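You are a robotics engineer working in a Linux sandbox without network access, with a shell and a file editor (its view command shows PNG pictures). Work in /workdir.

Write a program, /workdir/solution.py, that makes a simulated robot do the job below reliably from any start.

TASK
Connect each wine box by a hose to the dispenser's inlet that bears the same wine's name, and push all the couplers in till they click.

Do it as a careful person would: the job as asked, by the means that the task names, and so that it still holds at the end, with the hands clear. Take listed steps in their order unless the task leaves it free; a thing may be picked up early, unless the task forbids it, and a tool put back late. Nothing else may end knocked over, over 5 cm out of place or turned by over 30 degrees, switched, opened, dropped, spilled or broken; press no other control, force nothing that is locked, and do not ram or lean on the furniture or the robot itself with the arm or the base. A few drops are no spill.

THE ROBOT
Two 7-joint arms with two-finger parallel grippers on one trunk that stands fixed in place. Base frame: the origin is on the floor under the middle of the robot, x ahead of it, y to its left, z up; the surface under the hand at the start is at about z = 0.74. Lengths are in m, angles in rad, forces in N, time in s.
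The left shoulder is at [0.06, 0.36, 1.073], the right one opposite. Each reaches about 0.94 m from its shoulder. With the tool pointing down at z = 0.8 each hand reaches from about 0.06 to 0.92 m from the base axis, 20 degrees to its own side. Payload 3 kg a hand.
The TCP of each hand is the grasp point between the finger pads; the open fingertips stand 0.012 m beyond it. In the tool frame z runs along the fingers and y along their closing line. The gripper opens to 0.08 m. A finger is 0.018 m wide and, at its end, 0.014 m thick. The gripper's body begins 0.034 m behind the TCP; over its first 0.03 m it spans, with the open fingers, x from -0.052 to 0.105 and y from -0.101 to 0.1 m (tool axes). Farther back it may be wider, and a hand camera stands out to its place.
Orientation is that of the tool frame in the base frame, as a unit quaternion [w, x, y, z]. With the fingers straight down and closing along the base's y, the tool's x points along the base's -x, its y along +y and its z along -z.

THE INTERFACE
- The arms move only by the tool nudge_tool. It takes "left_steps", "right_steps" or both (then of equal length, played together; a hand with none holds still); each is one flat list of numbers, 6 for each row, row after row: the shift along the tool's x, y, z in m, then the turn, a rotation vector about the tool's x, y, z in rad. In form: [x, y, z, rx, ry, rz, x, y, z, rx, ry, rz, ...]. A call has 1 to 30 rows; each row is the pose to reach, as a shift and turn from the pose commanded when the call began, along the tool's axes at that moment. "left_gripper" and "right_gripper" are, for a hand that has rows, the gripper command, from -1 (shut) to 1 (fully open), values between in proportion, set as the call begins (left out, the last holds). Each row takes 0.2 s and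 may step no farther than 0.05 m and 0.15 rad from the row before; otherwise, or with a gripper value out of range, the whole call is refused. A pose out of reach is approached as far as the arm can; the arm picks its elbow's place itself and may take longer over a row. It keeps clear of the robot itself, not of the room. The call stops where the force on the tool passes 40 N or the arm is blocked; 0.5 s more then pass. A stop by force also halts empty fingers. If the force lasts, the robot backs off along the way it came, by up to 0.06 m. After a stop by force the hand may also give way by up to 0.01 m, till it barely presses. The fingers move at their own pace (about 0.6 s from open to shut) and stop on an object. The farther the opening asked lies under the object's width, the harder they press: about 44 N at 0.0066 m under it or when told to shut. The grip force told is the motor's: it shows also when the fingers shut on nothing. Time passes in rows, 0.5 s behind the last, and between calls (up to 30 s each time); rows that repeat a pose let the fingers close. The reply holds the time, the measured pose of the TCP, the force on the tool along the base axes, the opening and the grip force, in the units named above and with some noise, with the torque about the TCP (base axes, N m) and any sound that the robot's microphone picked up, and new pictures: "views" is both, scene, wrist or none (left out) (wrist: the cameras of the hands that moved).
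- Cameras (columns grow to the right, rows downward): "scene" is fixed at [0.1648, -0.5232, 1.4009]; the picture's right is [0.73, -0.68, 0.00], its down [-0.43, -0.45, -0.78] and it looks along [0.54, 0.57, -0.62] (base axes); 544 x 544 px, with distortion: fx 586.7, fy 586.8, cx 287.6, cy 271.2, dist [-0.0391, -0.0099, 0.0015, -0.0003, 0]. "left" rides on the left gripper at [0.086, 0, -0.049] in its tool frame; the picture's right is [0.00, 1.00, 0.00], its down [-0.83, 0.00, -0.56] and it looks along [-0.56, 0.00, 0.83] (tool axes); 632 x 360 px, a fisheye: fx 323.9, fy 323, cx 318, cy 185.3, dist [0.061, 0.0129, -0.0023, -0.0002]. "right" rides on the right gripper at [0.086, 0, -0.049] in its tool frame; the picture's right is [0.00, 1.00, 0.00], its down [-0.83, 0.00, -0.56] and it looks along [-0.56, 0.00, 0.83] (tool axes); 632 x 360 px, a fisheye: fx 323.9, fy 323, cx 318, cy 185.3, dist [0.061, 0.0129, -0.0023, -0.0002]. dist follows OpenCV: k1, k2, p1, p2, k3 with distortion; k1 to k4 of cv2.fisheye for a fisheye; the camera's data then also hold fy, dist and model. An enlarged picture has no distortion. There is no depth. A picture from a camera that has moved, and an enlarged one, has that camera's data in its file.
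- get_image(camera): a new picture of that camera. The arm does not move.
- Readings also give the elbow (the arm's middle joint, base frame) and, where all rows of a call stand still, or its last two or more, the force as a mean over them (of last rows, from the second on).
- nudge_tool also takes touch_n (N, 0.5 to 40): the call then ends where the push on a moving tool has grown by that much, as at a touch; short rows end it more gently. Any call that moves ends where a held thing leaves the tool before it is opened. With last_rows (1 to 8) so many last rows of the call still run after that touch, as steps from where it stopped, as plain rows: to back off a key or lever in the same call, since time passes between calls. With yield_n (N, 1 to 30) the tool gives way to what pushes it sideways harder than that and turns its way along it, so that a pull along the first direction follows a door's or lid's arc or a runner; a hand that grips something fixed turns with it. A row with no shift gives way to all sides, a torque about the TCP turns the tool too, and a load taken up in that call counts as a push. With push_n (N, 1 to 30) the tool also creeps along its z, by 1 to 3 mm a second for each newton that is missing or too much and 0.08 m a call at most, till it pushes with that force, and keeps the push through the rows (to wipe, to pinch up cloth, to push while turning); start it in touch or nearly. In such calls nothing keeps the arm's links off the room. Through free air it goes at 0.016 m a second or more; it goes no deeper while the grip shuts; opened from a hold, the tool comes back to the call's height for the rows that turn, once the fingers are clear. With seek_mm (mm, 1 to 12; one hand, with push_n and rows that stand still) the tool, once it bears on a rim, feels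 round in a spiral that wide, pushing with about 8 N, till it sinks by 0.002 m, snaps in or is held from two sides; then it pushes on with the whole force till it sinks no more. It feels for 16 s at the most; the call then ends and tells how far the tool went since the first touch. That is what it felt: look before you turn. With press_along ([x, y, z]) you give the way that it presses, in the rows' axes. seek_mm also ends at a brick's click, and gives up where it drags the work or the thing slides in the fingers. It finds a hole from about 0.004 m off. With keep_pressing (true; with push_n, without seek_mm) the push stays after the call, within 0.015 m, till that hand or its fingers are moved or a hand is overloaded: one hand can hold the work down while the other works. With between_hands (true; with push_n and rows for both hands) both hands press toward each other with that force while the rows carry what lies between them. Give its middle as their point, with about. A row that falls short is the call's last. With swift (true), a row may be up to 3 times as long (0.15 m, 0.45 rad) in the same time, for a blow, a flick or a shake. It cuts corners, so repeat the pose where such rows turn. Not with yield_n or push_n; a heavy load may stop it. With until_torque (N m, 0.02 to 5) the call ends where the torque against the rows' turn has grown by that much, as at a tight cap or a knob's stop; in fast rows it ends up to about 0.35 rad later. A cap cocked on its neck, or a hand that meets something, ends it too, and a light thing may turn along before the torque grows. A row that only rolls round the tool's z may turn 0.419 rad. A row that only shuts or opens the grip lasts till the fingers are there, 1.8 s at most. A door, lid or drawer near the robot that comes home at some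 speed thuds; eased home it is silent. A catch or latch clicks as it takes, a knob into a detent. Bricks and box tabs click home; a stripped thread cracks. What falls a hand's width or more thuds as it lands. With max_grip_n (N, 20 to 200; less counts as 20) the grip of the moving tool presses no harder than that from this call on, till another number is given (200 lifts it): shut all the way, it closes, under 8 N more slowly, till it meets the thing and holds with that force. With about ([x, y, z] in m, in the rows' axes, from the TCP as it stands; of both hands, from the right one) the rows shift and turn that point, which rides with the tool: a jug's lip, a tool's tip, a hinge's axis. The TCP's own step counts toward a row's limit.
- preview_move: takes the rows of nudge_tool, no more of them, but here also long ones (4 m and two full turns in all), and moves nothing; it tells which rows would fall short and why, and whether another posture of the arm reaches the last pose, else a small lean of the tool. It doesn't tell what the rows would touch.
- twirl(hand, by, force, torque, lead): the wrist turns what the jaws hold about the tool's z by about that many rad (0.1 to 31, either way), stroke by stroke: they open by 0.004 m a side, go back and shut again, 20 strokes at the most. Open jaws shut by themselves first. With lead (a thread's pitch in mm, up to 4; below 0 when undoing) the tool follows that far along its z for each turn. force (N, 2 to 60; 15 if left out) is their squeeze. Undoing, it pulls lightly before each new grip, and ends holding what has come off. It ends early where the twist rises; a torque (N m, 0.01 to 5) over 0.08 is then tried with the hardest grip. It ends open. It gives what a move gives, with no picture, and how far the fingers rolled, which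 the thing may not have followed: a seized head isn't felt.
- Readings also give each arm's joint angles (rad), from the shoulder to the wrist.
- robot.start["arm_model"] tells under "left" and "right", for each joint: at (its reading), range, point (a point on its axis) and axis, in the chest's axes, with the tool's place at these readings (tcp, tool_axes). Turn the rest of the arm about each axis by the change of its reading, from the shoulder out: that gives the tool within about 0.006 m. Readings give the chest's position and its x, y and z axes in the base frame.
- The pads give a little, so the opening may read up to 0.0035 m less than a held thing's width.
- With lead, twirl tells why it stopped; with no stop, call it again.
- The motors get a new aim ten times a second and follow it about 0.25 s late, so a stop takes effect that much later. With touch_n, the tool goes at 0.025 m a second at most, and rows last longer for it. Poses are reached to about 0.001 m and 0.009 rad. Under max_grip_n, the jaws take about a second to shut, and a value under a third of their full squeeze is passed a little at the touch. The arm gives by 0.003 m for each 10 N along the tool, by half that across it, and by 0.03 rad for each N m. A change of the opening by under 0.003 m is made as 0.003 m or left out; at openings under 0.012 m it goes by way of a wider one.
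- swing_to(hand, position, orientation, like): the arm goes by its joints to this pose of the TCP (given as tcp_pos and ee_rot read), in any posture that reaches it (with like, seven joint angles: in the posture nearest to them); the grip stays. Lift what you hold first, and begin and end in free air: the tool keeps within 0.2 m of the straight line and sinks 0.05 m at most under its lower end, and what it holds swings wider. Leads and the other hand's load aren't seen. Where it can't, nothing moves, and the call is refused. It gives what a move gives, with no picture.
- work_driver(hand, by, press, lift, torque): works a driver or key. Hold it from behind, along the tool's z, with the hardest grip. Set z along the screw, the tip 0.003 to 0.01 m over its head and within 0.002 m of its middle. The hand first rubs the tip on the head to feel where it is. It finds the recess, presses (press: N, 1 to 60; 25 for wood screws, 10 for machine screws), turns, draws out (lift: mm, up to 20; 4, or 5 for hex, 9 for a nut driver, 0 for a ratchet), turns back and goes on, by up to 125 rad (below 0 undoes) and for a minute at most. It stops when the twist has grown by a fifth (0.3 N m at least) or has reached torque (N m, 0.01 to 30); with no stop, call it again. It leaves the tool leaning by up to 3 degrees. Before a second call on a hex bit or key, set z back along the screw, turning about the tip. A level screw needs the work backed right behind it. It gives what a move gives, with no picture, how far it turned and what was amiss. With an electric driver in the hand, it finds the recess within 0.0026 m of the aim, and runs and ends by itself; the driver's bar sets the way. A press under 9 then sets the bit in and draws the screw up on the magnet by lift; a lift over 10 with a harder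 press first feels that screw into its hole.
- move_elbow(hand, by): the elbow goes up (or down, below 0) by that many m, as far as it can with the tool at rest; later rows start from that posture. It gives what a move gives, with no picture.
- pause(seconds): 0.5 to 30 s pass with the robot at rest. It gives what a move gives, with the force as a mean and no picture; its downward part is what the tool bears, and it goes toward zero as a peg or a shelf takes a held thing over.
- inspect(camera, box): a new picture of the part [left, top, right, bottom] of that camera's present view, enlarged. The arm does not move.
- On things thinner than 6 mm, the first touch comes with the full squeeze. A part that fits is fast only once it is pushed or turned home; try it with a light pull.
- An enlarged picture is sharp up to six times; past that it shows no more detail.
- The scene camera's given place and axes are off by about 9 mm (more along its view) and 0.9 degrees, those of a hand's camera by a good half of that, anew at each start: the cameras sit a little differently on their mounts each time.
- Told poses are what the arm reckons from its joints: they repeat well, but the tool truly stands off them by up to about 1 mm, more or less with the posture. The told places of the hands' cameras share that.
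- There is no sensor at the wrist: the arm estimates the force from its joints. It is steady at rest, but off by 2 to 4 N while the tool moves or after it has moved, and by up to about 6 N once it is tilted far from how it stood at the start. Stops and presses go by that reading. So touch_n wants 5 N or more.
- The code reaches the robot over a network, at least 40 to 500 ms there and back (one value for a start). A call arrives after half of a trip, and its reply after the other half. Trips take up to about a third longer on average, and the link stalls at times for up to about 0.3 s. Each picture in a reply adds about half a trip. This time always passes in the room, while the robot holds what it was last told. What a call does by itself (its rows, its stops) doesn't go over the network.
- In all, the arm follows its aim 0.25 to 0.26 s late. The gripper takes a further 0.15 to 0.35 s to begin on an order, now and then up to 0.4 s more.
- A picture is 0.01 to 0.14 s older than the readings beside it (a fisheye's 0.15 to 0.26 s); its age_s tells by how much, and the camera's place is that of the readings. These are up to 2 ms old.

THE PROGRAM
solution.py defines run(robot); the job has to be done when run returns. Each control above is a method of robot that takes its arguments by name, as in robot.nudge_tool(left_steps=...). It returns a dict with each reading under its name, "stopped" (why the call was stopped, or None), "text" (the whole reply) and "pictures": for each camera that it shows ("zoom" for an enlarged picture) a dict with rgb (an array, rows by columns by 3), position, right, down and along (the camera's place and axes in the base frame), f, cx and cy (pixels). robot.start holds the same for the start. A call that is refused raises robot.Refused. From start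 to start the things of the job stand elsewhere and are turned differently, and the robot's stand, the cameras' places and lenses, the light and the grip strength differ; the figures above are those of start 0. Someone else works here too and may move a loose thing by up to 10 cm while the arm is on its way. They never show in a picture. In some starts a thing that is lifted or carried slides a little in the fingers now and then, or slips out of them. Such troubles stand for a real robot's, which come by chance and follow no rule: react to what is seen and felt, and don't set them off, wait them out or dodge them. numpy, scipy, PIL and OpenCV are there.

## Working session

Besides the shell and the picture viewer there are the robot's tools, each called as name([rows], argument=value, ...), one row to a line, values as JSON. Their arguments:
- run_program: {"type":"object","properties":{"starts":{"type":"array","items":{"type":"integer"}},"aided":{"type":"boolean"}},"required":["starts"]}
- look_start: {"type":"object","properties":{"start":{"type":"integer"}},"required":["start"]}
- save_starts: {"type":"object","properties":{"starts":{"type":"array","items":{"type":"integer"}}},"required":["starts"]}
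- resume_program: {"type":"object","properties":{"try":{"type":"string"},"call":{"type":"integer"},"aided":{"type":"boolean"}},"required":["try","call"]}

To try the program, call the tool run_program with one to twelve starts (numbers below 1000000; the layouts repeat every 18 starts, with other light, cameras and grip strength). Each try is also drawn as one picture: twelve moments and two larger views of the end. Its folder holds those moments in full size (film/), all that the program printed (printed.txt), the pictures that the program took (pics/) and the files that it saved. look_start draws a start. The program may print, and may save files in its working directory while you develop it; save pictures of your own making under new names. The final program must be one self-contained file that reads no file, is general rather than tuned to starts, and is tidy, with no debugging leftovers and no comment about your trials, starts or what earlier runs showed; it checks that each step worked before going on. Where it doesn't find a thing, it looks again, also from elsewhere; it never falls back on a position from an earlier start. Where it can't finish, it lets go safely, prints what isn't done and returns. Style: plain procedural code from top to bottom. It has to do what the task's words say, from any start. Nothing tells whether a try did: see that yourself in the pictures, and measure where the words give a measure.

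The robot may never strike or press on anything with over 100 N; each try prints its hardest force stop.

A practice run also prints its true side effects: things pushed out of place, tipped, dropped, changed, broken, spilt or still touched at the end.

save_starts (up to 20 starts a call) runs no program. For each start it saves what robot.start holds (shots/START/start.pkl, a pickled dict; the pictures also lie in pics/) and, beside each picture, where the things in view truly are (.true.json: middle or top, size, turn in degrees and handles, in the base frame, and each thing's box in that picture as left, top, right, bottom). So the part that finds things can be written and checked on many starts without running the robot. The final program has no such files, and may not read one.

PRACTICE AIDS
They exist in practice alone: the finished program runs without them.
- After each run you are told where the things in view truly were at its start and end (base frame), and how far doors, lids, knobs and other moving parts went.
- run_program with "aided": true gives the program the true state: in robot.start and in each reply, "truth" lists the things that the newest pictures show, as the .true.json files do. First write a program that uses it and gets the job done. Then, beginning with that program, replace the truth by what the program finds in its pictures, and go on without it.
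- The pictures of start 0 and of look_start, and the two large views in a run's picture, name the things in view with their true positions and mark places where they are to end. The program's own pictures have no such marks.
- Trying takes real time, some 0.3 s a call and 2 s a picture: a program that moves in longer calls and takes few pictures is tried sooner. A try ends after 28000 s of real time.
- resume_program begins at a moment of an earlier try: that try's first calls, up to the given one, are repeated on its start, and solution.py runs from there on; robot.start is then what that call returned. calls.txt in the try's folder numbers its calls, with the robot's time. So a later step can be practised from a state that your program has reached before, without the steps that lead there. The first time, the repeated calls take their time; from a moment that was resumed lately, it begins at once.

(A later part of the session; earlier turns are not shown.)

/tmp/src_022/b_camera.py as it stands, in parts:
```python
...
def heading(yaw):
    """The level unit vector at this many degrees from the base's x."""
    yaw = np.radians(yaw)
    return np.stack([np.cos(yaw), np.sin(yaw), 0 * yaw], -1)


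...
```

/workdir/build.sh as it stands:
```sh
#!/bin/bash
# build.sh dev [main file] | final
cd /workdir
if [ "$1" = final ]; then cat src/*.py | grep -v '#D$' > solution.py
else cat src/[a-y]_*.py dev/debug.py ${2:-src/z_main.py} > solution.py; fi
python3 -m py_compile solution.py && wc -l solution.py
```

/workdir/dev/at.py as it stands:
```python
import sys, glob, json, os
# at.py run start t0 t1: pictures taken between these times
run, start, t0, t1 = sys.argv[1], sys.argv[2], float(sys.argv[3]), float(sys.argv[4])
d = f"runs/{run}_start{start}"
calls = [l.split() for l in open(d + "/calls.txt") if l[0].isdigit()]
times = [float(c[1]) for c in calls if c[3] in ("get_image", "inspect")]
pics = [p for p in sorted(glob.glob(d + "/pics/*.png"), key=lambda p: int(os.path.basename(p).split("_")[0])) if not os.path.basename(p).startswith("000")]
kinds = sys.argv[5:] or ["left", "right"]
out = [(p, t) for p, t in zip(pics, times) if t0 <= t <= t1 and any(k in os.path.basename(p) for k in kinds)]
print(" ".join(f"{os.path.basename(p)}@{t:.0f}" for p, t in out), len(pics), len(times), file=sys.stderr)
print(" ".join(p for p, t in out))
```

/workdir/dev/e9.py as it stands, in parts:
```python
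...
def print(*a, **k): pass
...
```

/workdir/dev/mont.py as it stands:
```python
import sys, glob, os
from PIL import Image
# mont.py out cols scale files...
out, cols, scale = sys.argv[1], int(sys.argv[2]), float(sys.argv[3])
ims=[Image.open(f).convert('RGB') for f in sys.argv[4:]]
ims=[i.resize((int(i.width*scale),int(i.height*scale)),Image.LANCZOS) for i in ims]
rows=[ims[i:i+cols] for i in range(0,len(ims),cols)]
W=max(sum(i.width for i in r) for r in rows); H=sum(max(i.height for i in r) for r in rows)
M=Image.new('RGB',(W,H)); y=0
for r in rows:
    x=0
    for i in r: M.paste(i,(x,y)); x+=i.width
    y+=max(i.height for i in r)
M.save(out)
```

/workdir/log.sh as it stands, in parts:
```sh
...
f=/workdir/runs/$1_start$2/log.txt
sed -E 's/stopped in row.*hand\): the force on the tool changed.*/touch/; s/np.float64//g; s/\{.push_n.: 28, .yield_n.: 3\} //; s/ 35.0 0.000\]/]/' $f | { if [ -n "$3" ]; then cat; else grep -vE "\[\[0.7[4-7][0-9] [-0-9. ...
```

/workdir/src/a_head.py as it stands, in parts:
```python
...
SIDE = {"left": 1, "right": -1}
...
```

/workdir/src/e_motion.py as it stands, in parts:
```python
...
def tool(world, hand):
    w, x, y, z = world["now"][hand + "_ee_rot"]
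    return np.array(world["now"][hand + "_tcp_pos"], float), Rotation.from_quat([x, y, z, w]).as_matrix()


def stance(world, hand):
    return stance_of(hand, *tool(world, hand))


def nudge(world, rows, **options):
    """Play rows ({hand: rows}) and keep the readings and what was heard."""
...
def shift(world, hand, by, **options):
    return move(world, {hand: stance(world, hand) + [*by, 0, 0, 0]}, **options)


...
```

View /workdir/v/m.png

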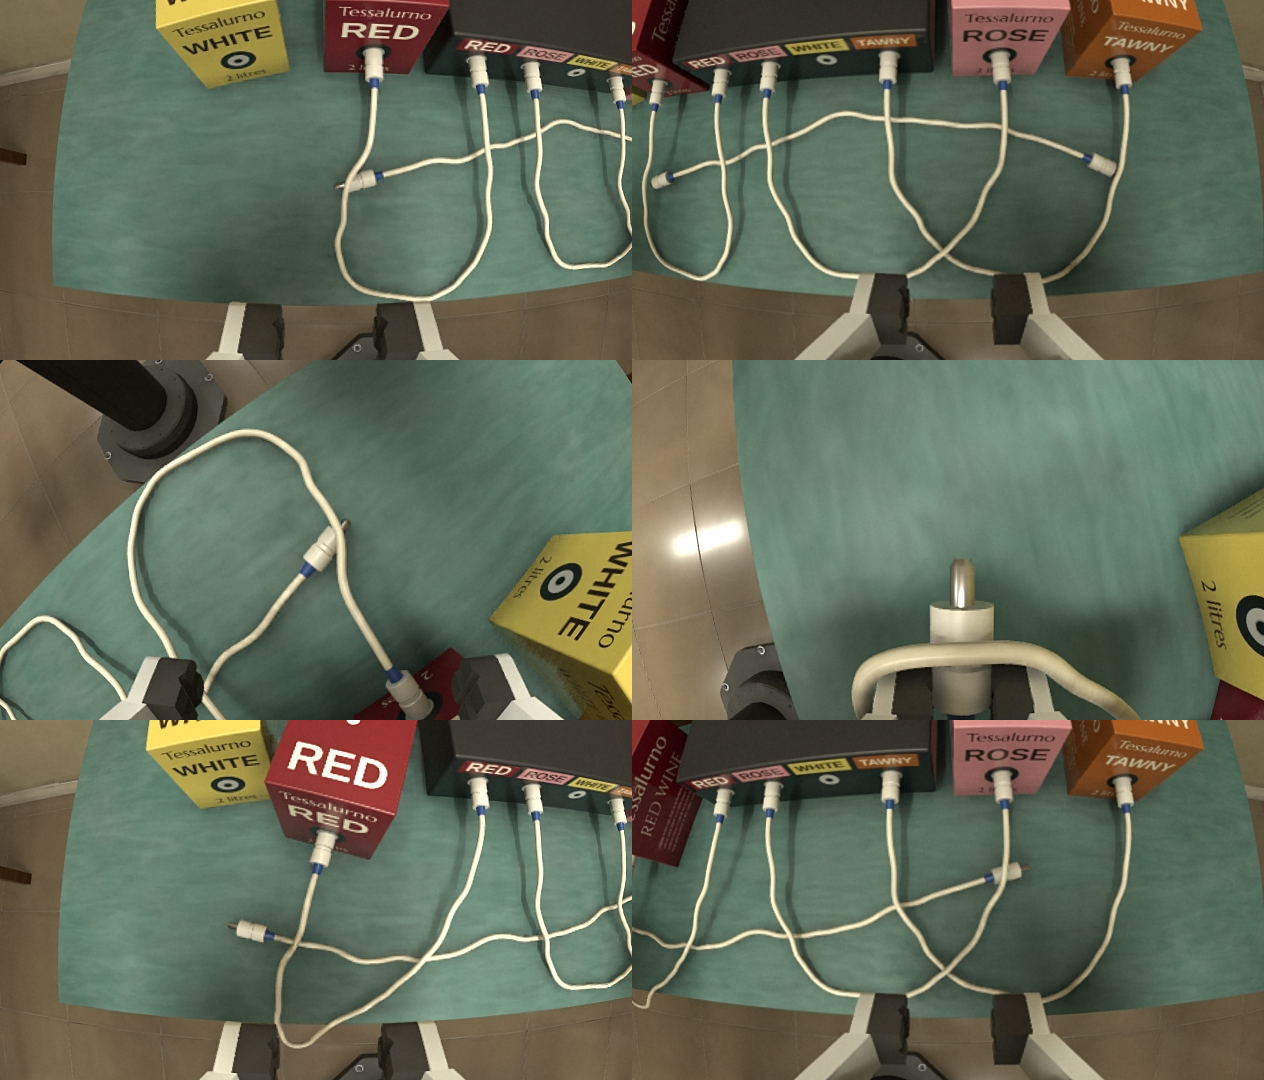

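View /workdir/v/m2.png

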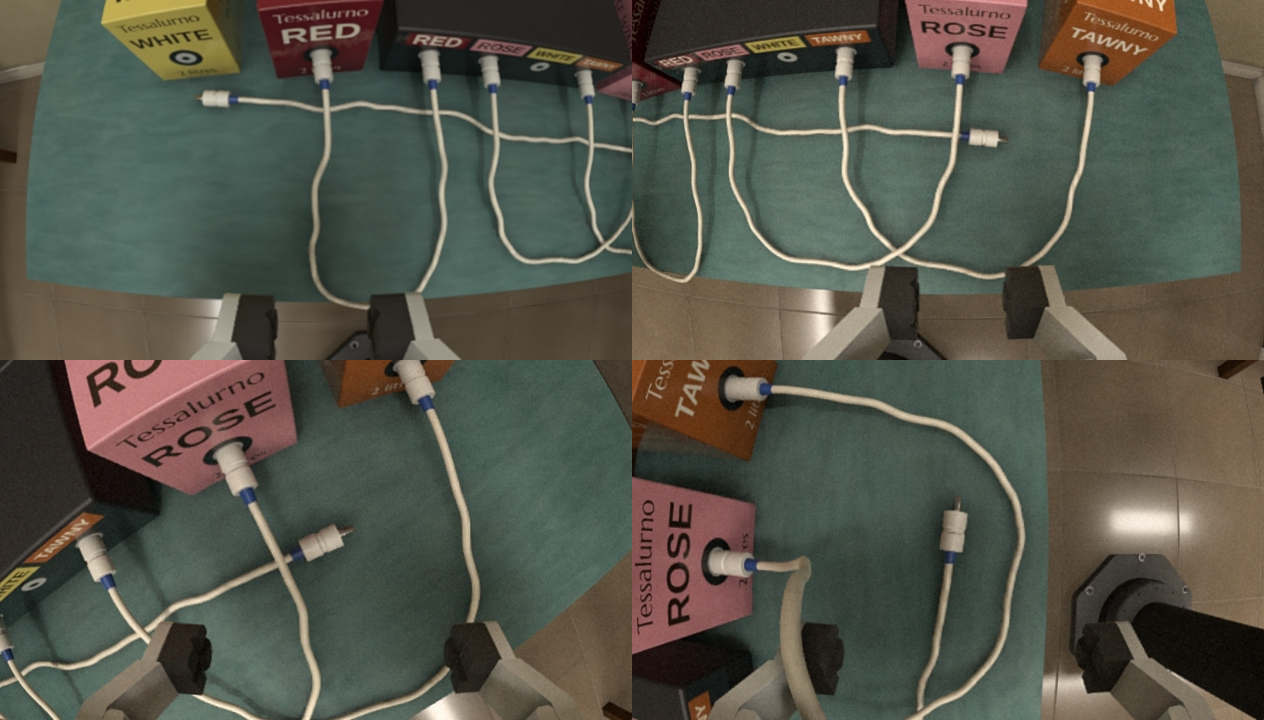

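```bash
cd /workdir && python3 dev/mont.py v/m.png 3 0.66 $(python3 dev/at.py 026 113 350 452 zoom right) ; cat src/d_couplers.py src/b_camera.py
```

```text
# ---------------------------------------------------------------- couplers

def tints(view):
    """How much paler, bluer and warmer than the table top each pixel is."""
    red, green, blue = np.moveaxis(np.log(view["rgb"] + 8), -1, 0)
    image = np.dstack([red, blue - green, red - green])
    x, y = np.meshgrid(np.arange(0.55, 0.75, 0.005), np.arange(-0.5, 0.5, 0.005))
    values, inside = sample(view, np.stack([x, y, np.full_like(x, TABLE)], -1), image)
    return image - np.median(values[inside] if inside.any() else image.reshape(-1, 3), 0)


def on_table(poses, ahead, left):
    """Points at a lying coupler's height, ahead and to the left of poses [x, y, yaw]."""
    poses = np.asarray(poses, float)[..., None, :]
    points = ahead[:, None] * heading(poses[..., 2]) + left[:, None] * heading(poses[..., 2] + 90)
    return points + poses * [1, 1, 0] + (TABLE + BODY_RADIUS) * UP


def coupler_score(view, image, poses):
    """How much these poses look like a pale body on darker ground, how full it is, and how blue its collar."""
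    def tint(ahead, left):
        grid = np.meshgrid(ahead, left)
        values, inside = sample(view, on_table(poses, grid[0].ravel() / 1000, grid[1].ravel() / 1000), image)
        return (values * inside.all(-1)[..., None, None]).reshape(-1, len(left), len(ahead), 3).mean(2)

    along = np.linspace(-13, 13, 7)
    lines, flanks = tint(along, [-7, -4, 4, 7])[..., 0], tint(along, [-11, 11])[..., 0]
    ends = tint([-13, 13], [-6, 0, 6])[..., 0].mean(1) - tint([-17.5, 17.5], [-6, 6])[..., 0].mean(1)
    collar = tint([-22, -19], [-2, 2])[..., 1].mean(1)
    return 2 * (lines.mean(1) - flanks.mean(1)) + ends + collar, lines.min(1) - flanks.min(1), collar


def find_couplers(view):
    """Poses [x, y, yaw] of the bodies of the couplers in one picture; the pin points along yaw."""
    image = tints(view)
    x, y = np.meshgrid(np.arange(0.46, 0.88, 0.002), np.arange(-0.72, 0.72, 0.002), indexing="ij")
    values, inside = sample(view, np.stack([x, y, np.full_like(x, TABLE + BODY_RADIUS)], -1), image)
    blue = ndimage.gaussian_filter(values[..., 1] * inside, 1)
    steps = np.array(list(itertools.product(range(-2, 3), repeat=3)))
    fits = []
    for i, j in np.argwhere((blue > 0.15) & (blue == ndimage.maximum_filter(blue, 7))):
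        yaws = np.arange(-180, 180, 6.0)
        poses = np.column_stack([[x[i, j], y[i, j]] + 0.02 * heading(yaws)[:, :2], yaws])
        for size in (2, 2, 1, 0.5, 0):
            score, fullness, collar = coupler_score(view, image, poses)
            best = score.argmax()
            poses = poses[best] + size * steps * [0.0007, 0.0007, 2]
        if score[best] > 1.5 and fullness[best] > 0.45 and collar[best] > 0.25:
            fits.append((score[best], poses[0]))
    found = []
    for _, pose in sorted(fits, key=lambda fit: -fit[0]):
        if all(apart(pose, other) > 0.015 for other in found):
            found.append(pose)
    return found


def apart(one, other):
    """The level distance between two places or poses."""
    return np.hypot(one[0] - other[0], one[1] - other[1])


def held_outline():
    """Edges of a held coupler as its hand's camera sees them: ahead of its front, to the left and up."""
    def arc(ahead, radius, first, last):
        turn = np.radians(np.linspace(first, last, 16))
        return np.column_stack([np.linspace(*np.broadcast_to(ahead, 2), 16), radius * np.sin(turn), radius * np.cos(turn)])

    rim = [arc(0, BODY_RADIUS, *span) for span in ((-80, 0), (0, 80), (95, 150), (-150, -95))]
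    flanks = [arc((-0.001, -0.008), BODY_RADIUS, turn, turn) for turn in (-84.7, 84.7)]
    pin = [arc(PIN_LENGTH, 0.0024, -60, 60)] + [arc((0.004, 0.01), PIN_RADIUS, turn, turn) for turn in (-88, 88)]
    groove = [arc(ahead, BODY_RADIUS, -50, 50) for ahead in (-0.012, -0.017, -BODY_LENGTH)]
    return np.array(rim + flanks + pin + groove)


def fit_held(view, place, axes):
    """The held coupler's tip and direction in the tool's axes, and how well that fits the picture."""
    level = hand_axes(0, LEAN, 0).T
    outline = held_outline()

    def seat(offsets):
        turn = Rotation.from_euler("yz", offsets[..., 3:] * [-1, 1], degrees=True).as_matrix()
        middle = (offsets[..., :3] / 1000 + [GRIP_BACK, 0, -GRIP_RISE]) @ level.T
        return middle + BODY_LENGTH / 2 * (level @ turn)[..., 0], level @ turn

    def misfit(offsets, image, step, thin=1):
        front, frame = seat(offsets)
        curves = front[..., None, None, :] + np.einsum("...ij,cnj->...cni", frame, outline[:, ::thin])
        change = contrast(view, place + curves @ axes.T, image, step)
        return -(change / (change + 15)).mean((-1, -2))

    soft, sharp = (cv2.GaussianBlur(view["rgb"], (0, 0), blur) for blur in (3, 1))
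    fits = []
    for pitch in range(-16, 17, 4):
        grid = np.array(list(itertools.product(np.arange(-9, 15, 0.5), (-0.6, 0, 0.6), np.arange(-6, 9.1, 1.5), [pitch], (-3, 0, 3))))
        fits.append(descend(misfit, grid[misfit(grid, soft, 3, 3).argmin()], [0.3, 0.3, 1, 1.5, 1], soft, 3))
    best = sorted(fits, key=lambda fit: misfit(fit, sharp, 1))[:3]
    offsets = min([descend(misfit, fit, [0.1, 0.1, 0.3, 0.5, 0.3], sharp, 1) for fit in best], key=lambda fit: misfit(fit, sharp, 1))
    front, frame = seat(offsets)
    return front + PIN_LENGTH * frame[:, 0], frame[:, 0], -misfit(offsets, sharp, 1)


# ---------------------------------------------------------------- cameras

def unit(v):
    return v / np.maximum(np.linalg.norm(v, axis=-1, keepdims=True), 1e-12)


def heading(yaw):
    """The level unit vector at this many degrees from the base's x."""
    yaw = np.radians(yaw)
    return np.stack([np.cos(yaw), np.sin(yaw), 0 * yaw], -1)


def bearing(v):
    return np.degrees(np.arctan2(v[..., 1], v[..., 0]))


def wrap(angle, period=360):
    return (angle + period / 2) % period - period / 2


def make_view(picture, hand, mount):
    """A picture with its camera's place, corrected by how the camera truly sits on its mount."""
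    view = dict(picture, hand=hand)
    view["told"] = np.array(picture["position"], float), np.array([picture[k] for k in ("right", "down", "along")])
    view["rgb"] = np.asarray(picture["rgb"], np.float32)
    return remount(view, mount)


def remount(view, mount):
    place, axes = view["told"]
    view["place"] = place + mount[:3] @ axes
    view["axes"] = Rotation.from_rotvec(mount[3:]).as_matrix().T @ axes
    return view


def project(view, points):
    """Pixels of base-frame points; points behind the camera land outside the picture."""
    x, y, z = np.moveaxis((points - view["place"]) @ view["axes"].T, -1, 0)
    if view.get("model") == "fisheye":
        radius = np.hypot(x, y) + 1e-9
        angle = np.minimum(np.arctan2(radius, z), 1.5)
        scale = angle * np.polyval([*view["dist"][::-1], 1], angle ** 2) / radius
    else:
        scale = 1 / np.maximum(z, 1e-6)
    return np.stack([view["cx"] + view["f"] * x * scale, view["cy"] + view.get("fy", view["f"]) * y * scale], -1)


def at_height(view, point, height):
    """Where the line of sight to this point is at that height."""
    way = point - view["place"]
    return view["place"] + way * (height - view["place"][2]) / way[2]


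def pick(image, pixels):
    """The image's values at these pixels, and which of them lie inside it."""
    inside = (pixels >= 0).all(-1) & (pixels <= [image.shape[1] - 1, image.shape[0] - 1]).all(-1)
    flat = np.clip(pixels.reshape(-1, 2), -1, 2000).astype(np.float32)
    grid = np.resize(flat, (len(flat) // 1024 + 1, 1024, 2))
    values = cv2.remap(image, grid, None, cv2.INTER_LINEAR, borderMode=cv2.BORDER_REPLICATE)
    return values.reshape(-1, *image.shape[2:])[:len(flat)].reshape(pixels.shape[:-1] + image.shape[2:]), inside


def sample(view, points, image=None):
    return pick(view["rgb"] if image is None else image, project(view, points))


def contrast(view, curves, image, step):
    """The colour change across each point of base-frame curves; nought outside the picture."""
    pixels = project(view, curves)
    across = step * unit(np.gradient(pixels, axis=-2))[..., ::-1] * [1, -1]
    (near, near_in), (far, far_in) = pick(image, pixels + across), pick(image, pixels - across)
    return np.linalg.norm(near - far, axis=-1) * near_in * far_in


def descend(misfit, guess, steps, *fixed):
    """The least misfit near a guess, sought with first steps of these sizes."""
    options = {"initial_simplex": np.vstack([guess, guess + np.diag(steps)]), "xatol": 0.01}
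    return minimize(misfit, guess, fixed, "Nelder-Mead", options=options).x175_zoom.png@354 176_right.png@357 177_zoom.png@357 186_zoom.png@378 189_right.png@391 196_right.png@405 199_right.png@409 206_zoom.png@425 211_zoom.png@448 171 171
```

View /workdir/v/m.png

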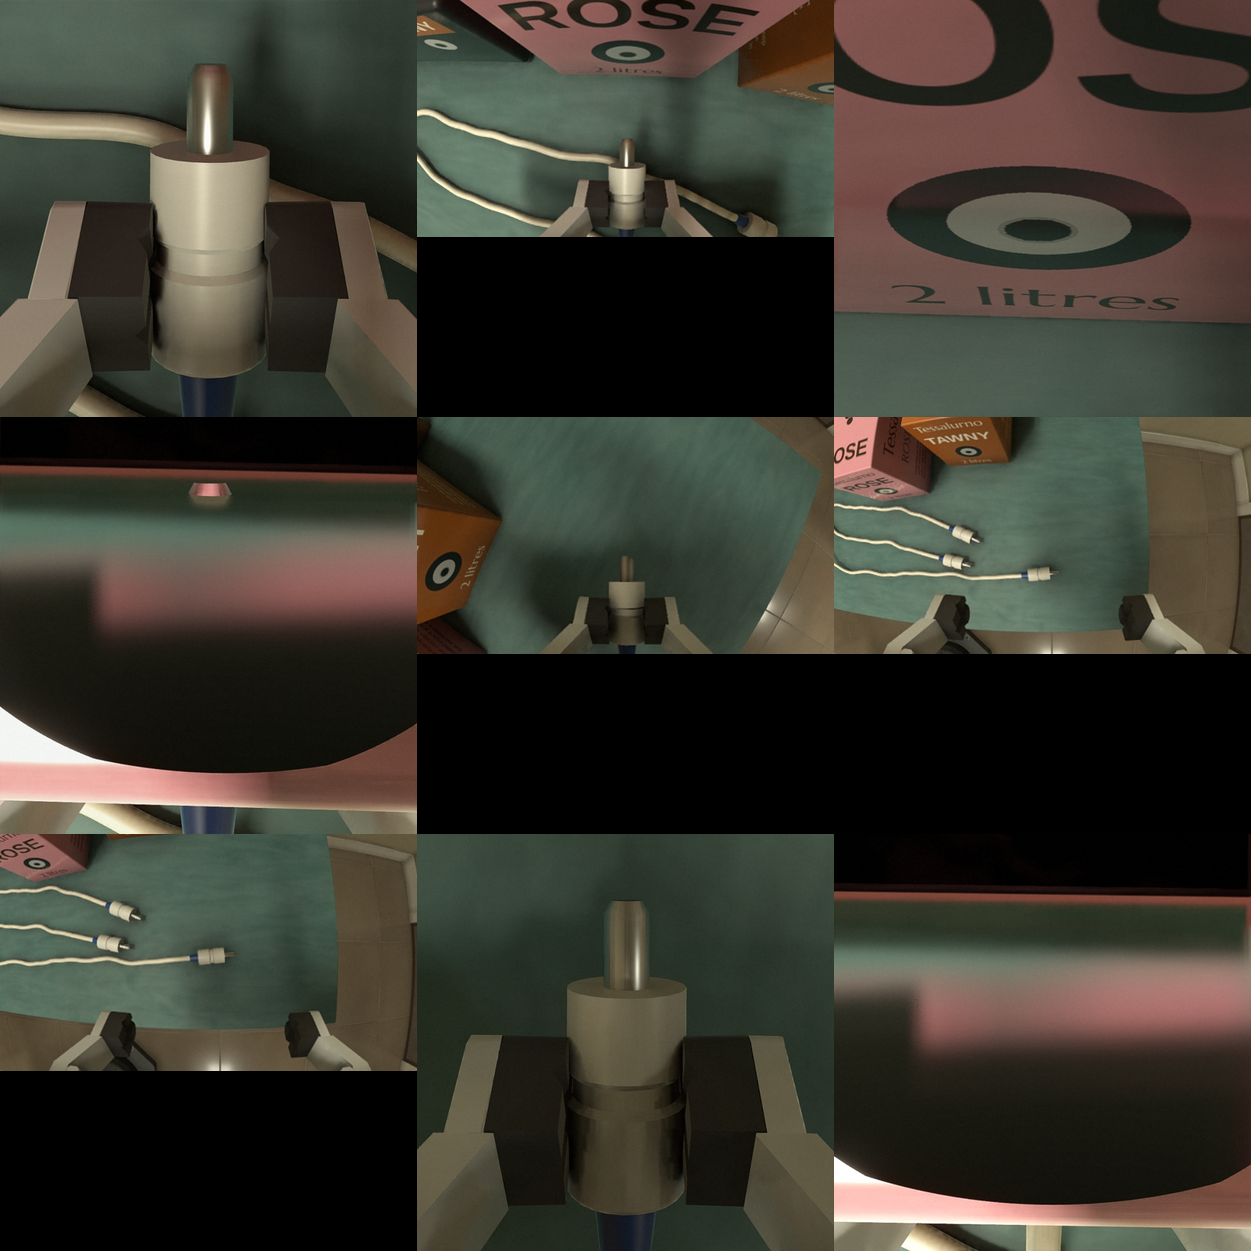

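```bash
cd /workdir && awk '$2>350 && $2<380' runs/026_start113/calls.txt; ls dev; cat dev/ed.py; ls dev/e*.py | tail -1 | xargs cat | head -40; grep -h "push short" runs/02[3-6]*/log.txt | awk '{print $4}' | sort -n | tr '\n' ' '
```

```text
141 354.0 s nudge_tool
142 354.4 s inspect
143 356.6 s get_image
144 357.2 s inspect
145 359.6 s nudge_tool
146 362.4 s nudge_tool
147 365.7 s nudge_tool
148 369.0 s nudge_tool
149 372.3 s nudge_tool
150 374.8 s nudge_tool
151 377.4 s nudge_tool
152 377.8 s inspect
at.py
base.py
data.py
debug.py
e1.py
e10.py
e11.py
e12.py
e2.py
e3.py
e4.py
e5.py
e6.py
e7.py
e8.py
e9.py
ed.py
g1.py
g2.py
g3.py
kin.py
mont.py
pics.py
t.py
t2.py
t3.py
t4.py
t5.py
t6.py
t7.py
t8.py
t9.py
import re
def sub(f, old, new):
    p = '/workdir/src/' + f; s = open(p).read()
    assert s.count(old) == 1, (f, s.count(old), old[:60])
    open(p, 'w').write(s.replace(old, new))
def put(f, name, new):
    """replace a whole top-level function (new may be empty)"""
    p = '/workdir/src/' + f; s = open(p).read()
    m = re.search(r'^def %s\(.*?(?=^def |^# ---|\Z)' % name, s, re.S | re.M)
    assert m, name
    tail = s[m.end():]
    new = new.strip('\n')
    s = s[:m.start()] + (new + '\n\n\n' if new else '') + tail
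    open(p, 'w').write(s.rstrip('\n') + '\n')
import re
def sub(f, old, new):
    p = '/workdir/src/' + f; s = open(p).read()
    assert s.count(old) == 1, (f, s.count(old), old[:60])
    open(p, 'w').write(s.replace(old, new))
def put(f, name, new):
    """replace a whole top-level function (new may be empty)"""
    p = '/workdir/src/' + f; s = open(p).read()
    m = re.search(r'^def %s\(.*?(?=^def |^# ---|\Z)' % name, s, re.S | re.M)
    assert m, name
    tail = s[m.end():]
    new = new.strip('\n')
    s = s[:m.start()] + (new + '\n\n\n' if new else '') + tail
    open(p, 'w').write(s.rstrip('\n') + '\n')
```

```bash
cd /workdir && cat src/c_sockets.py; for f in runs/02[3-6]*/log.txt; do grep -E "slid|push " $f | sed -E "s/\{.push_n.: 28, .yield_n.: 3\} //" | awk -v f=$f '/slid/{s=$3} /push/{ if ($0 !~ /snap/ || s>-4.5 || $4<-15.5) print substr(f,6,12), "slid", s, $0}' ; done | cut -c1-130
```

```text
# ---------------------------------------------------------------- sockets, boxes and names

def on_face(centre, yaw, left, up):
    """Points on the upright face through centre that is met going along yaw."""
    return centre + np.multiply.outer(left, heading(yaw + 90)) + np.multiply.outer(up, UP)


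def ring_score(view, grey, centres, yaw):
    """How much these points look like the middle of a pale ring with a dark hole on dark ground."""
    turn = np.linspace(0, 2 * np.pi, 10, endpoint=False)
    circle = on_face(np.zeros(3), yaw, np.cos(turn), np.sin(turn))
    hole, _ = sample(view, centres, grey)
    ring, _ = sample(view, centres[..., None, :] + 0.68 * RING_RADIUS * circle, grey)
    ground, inside = sample(view, centres[..., None, :] + 1.35 * RING_RADIUS * circle, grey)
    pale = ring.mean(-1) - ring.std(-1)
    dark = ground.mean(-1) + ground.std(-1)
    return inside.all(-1) * np.minimum(pale - dark, 2 * (pale - hole)) / (ring.mean(-1) + 15)


def fit_ring(view, centre, yaw):
    """The middle of the ring near centre, in the plane of its face; None where there is no ring."""
    grey = view["rgb"].mean(-1)
    turn = np.linspace(0, 2 * np.pi, 48, endpoint=False)
    radii = np.linspace(0.6, 1.4, 41) * RING_RADIUS
    for _ in range(3):
        values, inside = sample(view, on_face(centre, yaw, np.outer(np.cos(turn), radii), np.outer(np.sin(turn), radii)), grey)
        if not inside.all():
            return None
        fall = np.maximum(-ndimage.gaussian_filter1d(values, 2, order=1, mode="nearest"), 1e-6) ** 4
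        edge = fall @ radii / fall.sum(1)
        terms = np.column_stack([np.ones_like(turn), np.cos(turn), np.sin(turn), np.cos(2 * turn), np.sin(2 * turn)])
        weight = np.ones_like(turn)
        for _ in range(5):
            shape = np.linalg.lstsq(terms * weight[:, None], edge * weight, rcond=None)[0]
            miss = np.abs(terms @ shape - edge)
            weight = 1 / np.hypot(1, miss / 0.0003)
        centre = on_face(centre, yaw, shape[1], shape[2])
    if np.percentile(miss, 80) > 0.0006 or abs(shape[0] / RING_RADIUS - 1) > 0.25:
        return None
    return centre


def find_rings(view):
    """Open sockets in one picture, placed as if they were at the sockets' height."""
    x, y = np.meshgrid(np.arange(0.62, 0.9, 0.0014), np.arange(-0.62, 0.62, 0.0014), indexing="ij")
    grid = np.stack([x, y, np.full_like(x, SOCKET_Z)], -1)
    grey = view["rgb"].mean(-1)
    level, inside = sample(view, grid, grey)
    likely = inside & (sample(view, grid + 0.68 * RING_RADIUS * heading(90), grey)[0] > level + 5)
    likely &= sample(view, grid - 0.68 * RING_RADIUS * heading(90), grey)[0] > level + 5
    if not likely.any():
        return []
    yaws = range(-40, 41, 10)
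    scores = np.zeros((len(yaws),) + x.shape)
    for k, yaw in enumerate(yaws):
        scores[k][likely] = ring_score(view, grey, grid[likely], yaw)
    best = scores.max(0)
    fits = [fit_ring(view, grid[i, j], yaws[scores[:, i, j].argmax()])
            for i, j in np.argwhere((best > 0.25) & (best == ndimage.maximum_filter(best, 21)))]
    return [at_height(view, fit, SOCKET_Z) for fit in fits if fit is not None]


def gather(places, within, least):
    """Indices of the groups of places that lie together."""
    near = (np.abs(places[:, None] - places)[..., :2] < within).all(-1)
    groups = []
    while near.any() and near.sum(1).max() >= least:
        groups.append(np.flatnonzero(near[near.sum(1).argmax()]))
        near[groups[-1]] = near[:, groups[-1]] = False
    return groups


def calibrate(world, views):
    """Work out how the cameras sit on their mounts, from rings that many pictures share."""
    spread = np.tile([0.004, 0.004, 0.008, 0.008, 0.008, 0.008], 2)
    for within in ((0.04, 0.025), (0.008, 0.008)):
        sights = [(view, ring) for view in views for ring in find_rings(view)]
        places = np.reshape([ring for _, ring in sights], (-1, 3))
        groups = gather(places, within, 3)
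        if not groups:
            return
        seen = [(sights[i][0], project(*sights[i]), k) for k, group in enumerate(groups) for i in group]

        def misses(guess):
            for hand, mount in zip(SIDE, guess[:12].reshape(2, 6)):
                world["mount"][hand] = mount
            for view in views:
                remount(view, world["mount"][view["hand"]])
            rings = np.column_stack([guess[13:].reshape(-1, 2), np.full(len(groups), guess[12])])
            errors = [(project(view, rings[k]) - pixel) / 0.3 for view, pixel, k in seen]
            return np.r_[np.ravel(errors), guess[:12] / spread, (guess[12] - SOCKET_Z) / 0.0005]

        first = np.concatenate([*world["mount"].values(), [SOCKET_Z], *[np.median(places[g, :2], 0) for g in groups]])
        misses(least_squares(misses, first, loss="soft_l1", x_scale=0.01, ftol=1e-5).x)


def box_yaw(views, socket, yaws):
    """Which of these turns lays the outline of the box with this socket on its edges in the pictures."""
    foot, top = TABLE - SOCKET_Z, TABLE + BOX_HEIGHT - SOCKET_Z
    half = BOX_WIDTH / 2
    ends = [((0, -half, foot), (0, half, foot)), ((0, -half, top), (0, half, top))]
    for side in (-half, half):
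        ends += [((0, side, foot), (0, side, top)), ((0, side, top), (BOX_DEPTH, side, top))]
    edges = np.array([np.linspace(a, b, 30)[1:-1] for a, b in ends])
    curves = socket + np.einsum("yij,enj->yeni", Rotation.from_euler("z", yaws[:, None], degrees=True).as_matrix(), edges)
    changes = np.array([contrast(view, curves, cv2.GaussianBlur(view["rgb"], (0, 0), 0.8), 1) for view in views])
    return yaws[(changes / (changes + 25)).sum((0, 2, 3)).argmax()]


def ring_near(view, place, yaw):
    """The likeliest middle of a pale ring that is expected at this place."""
    ahead, left = (np.ravel(grid) for grid in np.meshgrid(*2 * [np.arange(-0.012, 0.0121, 0.0004)]))
    centres = on_face(place, yaw, left, 0 * left) + np.outer(ahead, heading(yaw))
    turn = np.linspace(0, 2 * np.pi, 24, endpoint=False)
    circle = RING_RADIUS * on_face(np.zeros(3), yaw, np.cos(turn), np.sin(turn))
    inner, outer = (sample(view, centres[:, None] + share * circle, view["rgb"].mean(-1))[0] for share in (0.85, 1.15))
    return centres[np.tanh(8 * (inner - outer) / (inner + outer + 10)).mean(1).argmax()]


def fit_mouth(view, place, yaw):
    """The place and yaw of the ring that fills an enlarged picture, and how sharply it stands out."""
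    turn = np.linspace(0, 2 * np.pi, 80, endpoint=False)

    def misfit(offsets, image, step):
        middle = place + offsets[:3] @ view["axes"] / 1000
        rim = on_face(middle, yaw + offsets[3], RING_RADIUS * np.cos(turn), RING_RADIUS * np.sin(turn))
        return -contrast(view, rim, image, step).mean()

    offsets = np.zeros(4)
    for step in (12, 4, 1.5):
        image = cv2.GaussianBlur(view["rgb"], (0, 0), step)
        offsets = descend(misfit, offsets, step * np.array([0.05, 0.05, 0.3, 0.3]), image, step)
    sharpness = misfit(offsets, image, step) / min(misfit(offsets, image, 12), -1)
    return place + offsets[:3] @ view["axes"] / 1000, yaw + offsets[3], sharpness


def locate_sockets(views, least):
    """The open sockets that so many of these pictures show; a box's has a bright face round it, an inlet a dark one."""
    sights = [(view, ring) for view in views for ring in find_rings(view)]
    places = np.reshape([ring for _, ring in sights], (-1, 3))
    sockets = []
    for group in sorted(gather(places, 0.006, least), key=lambda group: places[group[0], 0]):
        place, seen_in = np.median(places[group], 0), [sights[i][0] for i in group]
        if any(apart(place, socket["place"]) < 0.058 for socket in sockets):
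            continue  # a round letter of the name above a socket
        row = on_face(place, 0, np.array([-0.007, 0.007, -0.03, -0.025, 0.025, 0.03]), np.zeros(6))
        colours = np.array([sample(view, row)[0] for view in seen_in])
        box = np.median(colours[:, 2:] / (colours[:, :2].mean(1, keepdims=True) + 1), (0, 1)).max() > 0.45
        yaw = box_yaw(views, place, np.arange(-50, 50, 0.5)) if box else 0.0
        sockets.append({"place": place, "yaw": yaw, "box": box, "filled": False, "views": seen_in})
    return sockets


def name_likeness(box, inlet):
    """How well the letters over an inlet match those on a box."""
    def patch(view, socket, half, low, high, pixel):
        left, up = np.meshgrid(np.arange(half, -half, -pixel), np.arange(high, low, -pixel))
        return sample(view, on_face(socket["place"], socket["yaw"], left, up))[0]

    labels = [patch(view, inlet, 0.031, 0.021, 0.038, 0.0007) for view in inlet["views"]]
    fronts = [patch(view, box, 0.055, 0.02, 0.06, 0.0007 * scale) for view in box["views"] for scale in np.arange(0.9, 1.65, 0.05)]
    return max(cv2.matchTemplate(front, label, cv2.TM_CCOEFF_NORMED).max() for front in fronts for label in labels)


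def pair_by_name(sockets):
    """Each box with its inlet, the left one of the two first."""
    boxes, inlets = [s for s in sockets if s["box"]], [s for s in sockets if not s["box"]]
    likeness = np.array([[name_likeness(box, inlet) for inlet in inlets] for box in boxes])
    pairs = [(boxes[i], inlets[j]) for i, j in zip(*linear_sum_assignment(likeness, maximize=True))]
    return [sorted(pair, key=lambda socket: -socket["place"][1]) for pair in pairs]
023_start14/ slid -3.6   279 push short -13.1 [-0.292 30.5 20.9] [-24.8 2.8 1.4] heard: snap
023_start14/ slid -4.1   782 push short -13.5 [0.273 24.6 0.175] [-28.8 0.700 1.8] heard: snap
023_start3/l slid -3.7   201 push short -13.0 [0.597 34.6 12.0] [-29.8 -2.8 1.4] heard: snap
023_start3/l slid -4.0   233 push short -14.0 [3.2 32.7 0.152] [-25.1 3.8 -0.700] heard: snap
023_start3/l slid -4.1   379 push short -13.2 [0.375 31.1 0.491] [-29.4 3.2 -0.500] heard: snap
024_start1/l slid -3.5   289 push short -17.0 [-1.6 34.0 0.140] [-27.0 -0.500 -0.800] heard: snap
024_start1/l slid -3.9   577 push short -13.2 [-0.548 33.9 0.167] [-28.3 2.7 1.8] heard: snap
024_start1/l slid -3.6   606 push short -13.8 [-0.801 33.6 0.122] [-27.3 -0.500 2.8] heard: snap
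024_start2/l slid -4.1   160 push short -13.9 [0.944 31.0 -0.024] [-28.9 -0.500 1.9] heard: snap
024_start2/l slid -3.9   634 push short -14.0 [-1.7 31.4 0.465] [-26.6 2.0 -2.1] heard: snap
024_start3/l slid -3.9   390 push short -13.7 [4.0 33.8 0.218] [-27.5 2.7 3.4] heard: snap
024_start3/l slid -4.4   661 push short -13.4 [-0.690 34.6 0.095] [-27.3 1.7 -0.400] heard: snap
024_start3/l slid -3.9   687 push short -13.0 [-0.030 30.9 -0.110] [-26.1 -0.900 0.800] heard: snap
025_start2/l slid -3.5   192 push short -13.6 [0.122 33.1 -0.395] [-25.9 -1.7 3.0] heard: snap
025_start2/l slid -4.1   376 push short -14.5 [2.3 34.2 0.127] [-29.5 0.600 3.4] heard: snap
025_start2/l slid -4.1   561 push short -14.0 [1.8 33.1 -6.3] [-31.6 5.7 1.1] heard: snap
025_start2/l slid -5.6   611 push short -18.2 [3.9 23.3 0.134] [-27.1 -1.3 2.8] heard: snap
025_start2/l slid -3.9   740 push short -16.4 [10.5 33.7 -0.075] [-25.2 -1.9 -0.200] heard: snap
025_start3/l slid -4.4   202 push short -13.8 [0.089 31.0 11.1] [-25.8 -1.6 0.600] heard: snap
025_start3/l slid -4.0   533 push short -13.6 [-6.9 33.9 -0.178] [-25.3 1.8 1.6] heard: snap
025_start3/l slid -3.8   626 push short -13.1 [-0.642 34.6 -0.520] [-27.5 -1.7 1.4] heard: snap
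025_start4/l slid -4.2   249 push short -14.5 [-6.2 34.6 -0.121] [-26.8 2.9 1.0] heard: snap
025_start4/l slid -4.1   502 push short -13.4 [-1.9 34.9 -0.249] [-27.8 -3.2 0.400] heard: snap
025_start4/l slid -4.2   611 push short -14.2 [-0.252 33.1 -0.045] [-24.4 -3.7 0.000] heard: snap
025_start4/l slid -4.1   640 push short -13.7 [-3.7 34.6 -0.038] [-27.2 1.1 2.1] heard: snap
026_start108 slid -4.1   148 push short -13.6 [-0.083 31.0 14.3] [-36.6 -9.4 -0.400] heard: snap
026_start108 slid -4.2   325 push short -13.2 [0.626 33.5 0.888] [-28.4 1.7 -0.200] heard: snap
026_start108 slid -3.7   359 push short -13.9 [0.045 32.7 -0.252] [-27.1 -3.6 -3.3] heard: snap
026_start108 slid -4.0   599 push short -19.8 [3.5 32.9 0.268] [-26.3 0.600 1.9] heard: snap
026_start113 slid -5.1   215 push short -15.7 [-2.3 33.7 -0.608] [-28.4 -0.300 2.3] heard: snap
026_start113 slid -3.4   366 push short -12.8 [5.4 33.2 0.175] [-26.7 0.100 1.8] 
026_start113 slid -3.4   369 push short -14.6 [5.3 33.2 0.208] [-26.6 -0.100 3.1] 
026_start113 slid -3.4   372 push short -15.8 [5.0 33.1 0.198] [-27.2 -1.5 2.9] 
026_start113 slid -4.4   789 push short -13.9 [-0.529 33.4 -12.6] [-24.6 0.600 0.500] heard: snap
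026_start113 slid -3.9  1291 push short -12.9 [1.6 33.1 0.234] [-25.6 -3.2 3.9] heard: snap
026_start114 slid -3.5   199 push short -13.2 [0.069 34.9 14.8] [-29.0 -6.1 -0.500] heard: snap
026_start114 slid -5.0   389 push short -15.1 [3.3 40.8 0.252] [-29.2 -1.5 -1.3] 
026_start114 slid -5.0   392 push short -16.3 [3.3 40.8 0.252] [-28.3 -2.5 -1.5] heard: snap
026_start114 slid -4.2   496 push short -13.8 [-0.933 33.2 -0.320] [-27.1 4.6 -2.2] heard: snap
026_start114 slid -4.1   534 push short -13.4 [-0.615 34.6 -0.049] [-29.3 -4.2 1.2] heard: snap
026_start114 slid -4.7   659 push short -15.8 [4.8 34.4 -1.0] [-25.1 3.0 -1.6] heard: snap
026_start115 slid -3.3   146 push short -13.1 [0.076 34.0 11.6] [-31.3 -4.7 1.5] heard: snap
026_start115 slid -3.6   306 push short -13.2 [-0.733 39.4 -0.346] [-29.4 -3.9 0.500] heard: snap
026_start115 slid -3.8   392 push short -13.1 [-1.3 33.7 -0.435] [-27.5 3.5 -0.100] heard: snap
026_start115 slid -3.7   500 push short -13.1 [0.312 24.2 -0.184] [-28.1 -2.4 0.600] heard: snap
026_start115 slid -4.0   528 push short -13.8 [0.416 33.6 -0.605] [-29.5 1.6 2.4] heard: snap
026_start116 slid -4.1   138 push short -13.3 [-0.011 32.1 11.6] [-7.3 -3.4 1.3] heard: snap
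026_start116 slid -3.4   297 push short -14.2 [0.578 23.9 -0.591] [-27.0 -3.2 1.0] heard: snap
026_start116 slid -4.4   413 push short -13.9 [-3.6 29.8 0.470] [-24.6 0.500 -0.100] heard: snap
026_start117 slid -4.3   282 push short -13.4 [-0.800 34.9 0.131] [-29.2 4.4 -3.7] heard: snap
026_start117 slid -3.3   317 push short -14.9 [-4.4 30.8 -0.342] [-27.7 -0.900 1.1] heard: snap
026_start117 slid -4.4   409 push short -13.2 [-0.614 31.2 -0.067] [-25.5 1.9 -2.9] heard: snap
026_start117 slid -4.4   444 push short -19.7 [-9.5 33.5 -0.244] [-26.9 2.2 1.5] heard: snap
```

```bash
cd /workdir && cat > dev/e13.py <<'EOF'


def run(robot):
    world = {"robot": robot, "now": robot.start, "heard": "", "mount": {hand: np.zeros(6) for hand in SIDE},
             "sockets": [], "grip": {}, "held_at": {}, "spare": [], "tried": []}
    hand = "right"
    def tell(what):
        print(what, (1000 * stance(world, hand)[:3]).round(1), stance(world, hand)[3:].round(1), world["now"][hand + "_ft_force"], world["now"][hand + "_wrist_torque"], world["heard"], world["now"].get("stopped"))
    tell("start")
    for n in (28, 28, 28, 30, 30):
        along = heading(4.7) @ tool(world, hand)[1]
        nudge(world, {hand: np.zeros((12, 6))}, press_along=along.tolist(), push_n=n, yield_n=3)
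        tell(n)
        if "snap" in world["heard"]: return
    for k in range(4):
        shift(world, hand, 0.003 * heading(4.7), step=0.0005, still=2)
        tell("shift")
        if "snap" in world["heard"]: return
EOF
./build.sh dev dev/e13.py
```

```text
1106 solution.py
```

resume_program(try="026_start113", call=146)

```text
start 113: the program ran to its end; ended at 366 s after 1 calls; force stops 0; side effects: wine hose0 b is still touched; picture: runs/027_start113/film.png
truly, at the start (base frame, m): wine hose middle [0.577, -0.09, 0.744]; hose coupler middle [0.585, 0.207, 0.749], turned -1.0 degrees; hose coupler middle [0.569, -0.386, 0.749], turned -1.0 degrees; wine hose middle [0.613, 0.0, 0.744]; hose coupler middle [0.598, 0.296, 0.749], turned 3.0 degrees; hose coupler middle [0.628, -0.296, 0.749], turned 3.0 degrees; wine hose middle [0.713, -0.107, 0.744]; hose coupler middle [0.664, 0.182, 0.749], turned 14.0 degrees; hose coupler middle [0.679, -0.394, 0.749], turned -23.0 degrees; wine hose middle [0.691, -0.087, 0.745]; hose coupler middle [0.728, 0.208, 0.749], turned -6.0 degrees; hose coupler middle [0.639, -0.379, 0.749], turned -12.0 degrees; white wine box middle [0.855, 0.319, 0.807], turned -78.0 degrees; red wine box middle [0.85, 0.17, 0.807], turned -92.0 degrees
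truly, at the end (base frame, m): wine hose middle [0.633, -0.14, 0.764]; hose coupler middle [0.776, -0.015, 0.79], turned -88.0 degrees; hose coupler middle [0.775, -0.272, 0.79], turned 91.0 degrees; wine hose middle [0.628, 0.121, 0.763]; hose coupler middle [0.777, 0.168, 0.79], turned -89.0 degrees; hose coupler middle [0.776, 0.055, 0.79], turned 93.0 degrees; wine hose middle [0.713, -0.107, 0.744]; hose coupler middle [0.664, 0.182, 0.749], turned 14.0 degrees; hose coupler middle [0.679, -0.394, 0.749], turned -23.0 degrees; wine hose middle [0.691, -0.087, 0.745]; hose coupler middle [0.728, 0.208, 0.749], turned -6.0 degrees; hose coupler middle [0.639, -0.379, 0.749], turned -12.0 degrees; rose wine box middle [0.874, -0.267, 0.807], turned -87.0 degrees; tawny wine box middle [0.875, -0.41, 0.807], turned -90.0 degrees; white wine box middle [0.868, 0.32, 0.807], turned -79.0 degrees; red wine box middle [0.876, 0.167, 0.807], turned -90.0 degrees
start [ 759.1 -277.7  798.3] [ 5.1 33.7 -0.1] [-1.4, -2.2, 0.3] [0.05, 0.11, 0.08]  stopped in row 10 (right hand): the force on the tool changed by as much as was asked; the commanded pose now lies on the row's line, as far along as the tool got
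28 [ 769.8 -272.4  798.1] [ 5.3 33.2  0.2] [-27.3, -0.3, 3.5] [0.11, 0.06, -0.09] heard: snap None
```

```bash
cd /workdir && python3 - <<'EOF'
import glob,re,numpy as np
for f in sorted(glob.glob('runs/0[12]*/log.txt')):
    out=[]
    for l in open(f):
        m=re.search(r'^ *(\d+) look down (\w+) \[(.*?)\] found (None|\[(.*?)\])',l)
        if m:
            a=np.array(m[3].split(),float)
            if m[4]=='None': out.append(f'{m[1]}:None')
            else:
                b=np.array(m[5].split(),float); d=np.hypot(*(a-b)[:2])
                if d>0.025: out.append(f'{m[1]}:{d:.2f}')
        m=re.search(r'^ *(\d+) ease (\w+) \[(.*?)\] (\S+) depth (\S+)',l)
        if m: out.append(f'e{m[1]}:{m[3].split()[1]}/{float(m[4]):.0f}/{1000*float(m[5]):.0f}')
    print(f[5:-8],' '.join(out[:14]))
EOF
grep -l "left the tool\|leaves the tool\|slipped" runs/*/log.txt; grep -h "heard" runs/0[12]*/log.txt | grep -o "heard: [a-z ,]*" | sort | uniq -c; grep -h "stopped in row" runs/0[12]*/log.txt | grep -o "hand): .\{30\}" | sort | uniq -c
```

```text
019_start14 e19:0.268/3/22 e38:0.404/0/29 e52:0.269/3/26 e65:-0.314/4/16 e77:0.404/0/18
020_start14 e19:0.268/3/22 e38:0.404/0/30 e52:0.269/3/25 e66:-0.314/4/16 e77:0.404/0/17
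020_start3 e22:-0.312/-8/54 e45:0.390/28/20 e57:0.265/4/7 e69:-0.175/0/7 e81:-0.175/0/7 e93:0.398/28/3 e111:-0.175/0/6 e123:-0.175/0/6 e140:0.265/4/6 e157:0.265/4/6 e173:0.265/2/6
021_start8 
022_start14 e26:0.268/4/21 e46:0.404/0/28 e58:0.269/4/22 e70:-0.313/4/14 e81:0.404/0/15 424:None 440:None 450:0.03 526:None
022_start3 e30:-0.312/-8/52 e52:0.389/29/18 e64:0.398/29/0 e81:-0.175/0/5 e100:0.265/4/5 285:0.03 313:0.05 342:0.04
023_start14 e26:0.268/3/20 e45:0.404/0/28 e58:0.269/3/23 e70:-0.314/4/14 e80:0.404/0/15
023_start3 e29:-0.312/-8/52 e52:0.389/29/18 e63:0.265/4/5 e75:0.398/29/2 e93:-0.175/0/5 1194:0.06
024_start1 e30:0.367/6/35 e52:-0.215/-1/17 e65:-0.361/-1/15 192:0.05
024_start2 e28:0.295/14/27 e50:-0.276/2/5 801:0.04 834:0.03
024_start3 e29:-0.312/-8/52 e52:0.389/29/18 e64:0.265/4/5 e75:0.398/29/2 e93:-0.175/0/5
025_start0 
025_start2 e28:0.295/14/27 e49:-0.276/2/5
025_start3 e29:-0.312/-8/52 e52:0.390/29/18 e64:0.265/4/5 e75:0.398/29/3 e94:-0.175/0/5
025_start4 e35:-0.311/-2/32 e57:0.284/-6/10 e67:0.411/-4/12 e78:0.283/-6/10 e89:-0.188/0/10
026_start108 e24:-0.180/-1/37 e50:-0.312/-6/12 276:0.11
026_start113 e30:0.173/-2/22 e56:-0.277/5/22 e69:0.300/12/13 e583:-0.278/4/43 e943:0.321/4/5 e952:0.321/4/5 e960:0.321/4/5 e968:0.321/4/5 e975:0.321/4/5 e982:0.321/4/5 e989:0.321/4/5 e997:0.321/4/5 e1012:0.321/4/5 e1021:0.321/4/5
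026_start114 e29:-0.312/-2/36 e54:0.401/6/23 e66:-0.180/3/21 e79:-0.313/-2/13 e92:0.279/0/11
026_start115 e23:-0.297/1/27 e46:0.284/-0/23 e56:0.416/1/9
026_start116 e23:-0.310/0/29 e46:0.264/-2/20 485:0.06 518:0.05 553:0.05 591:0.05 632:0.05
026_start117 e25:-0.224/-4/35 e49:-0.365/-10/21 e61:0.214/6/22
027_start113 
      1 heard: pop
    221 heard: snap
      9 heard: thud
      2 heard: thud, thud
    227 hand): the force on the tool changed 
      8 hand): the force on the tool passed i
```

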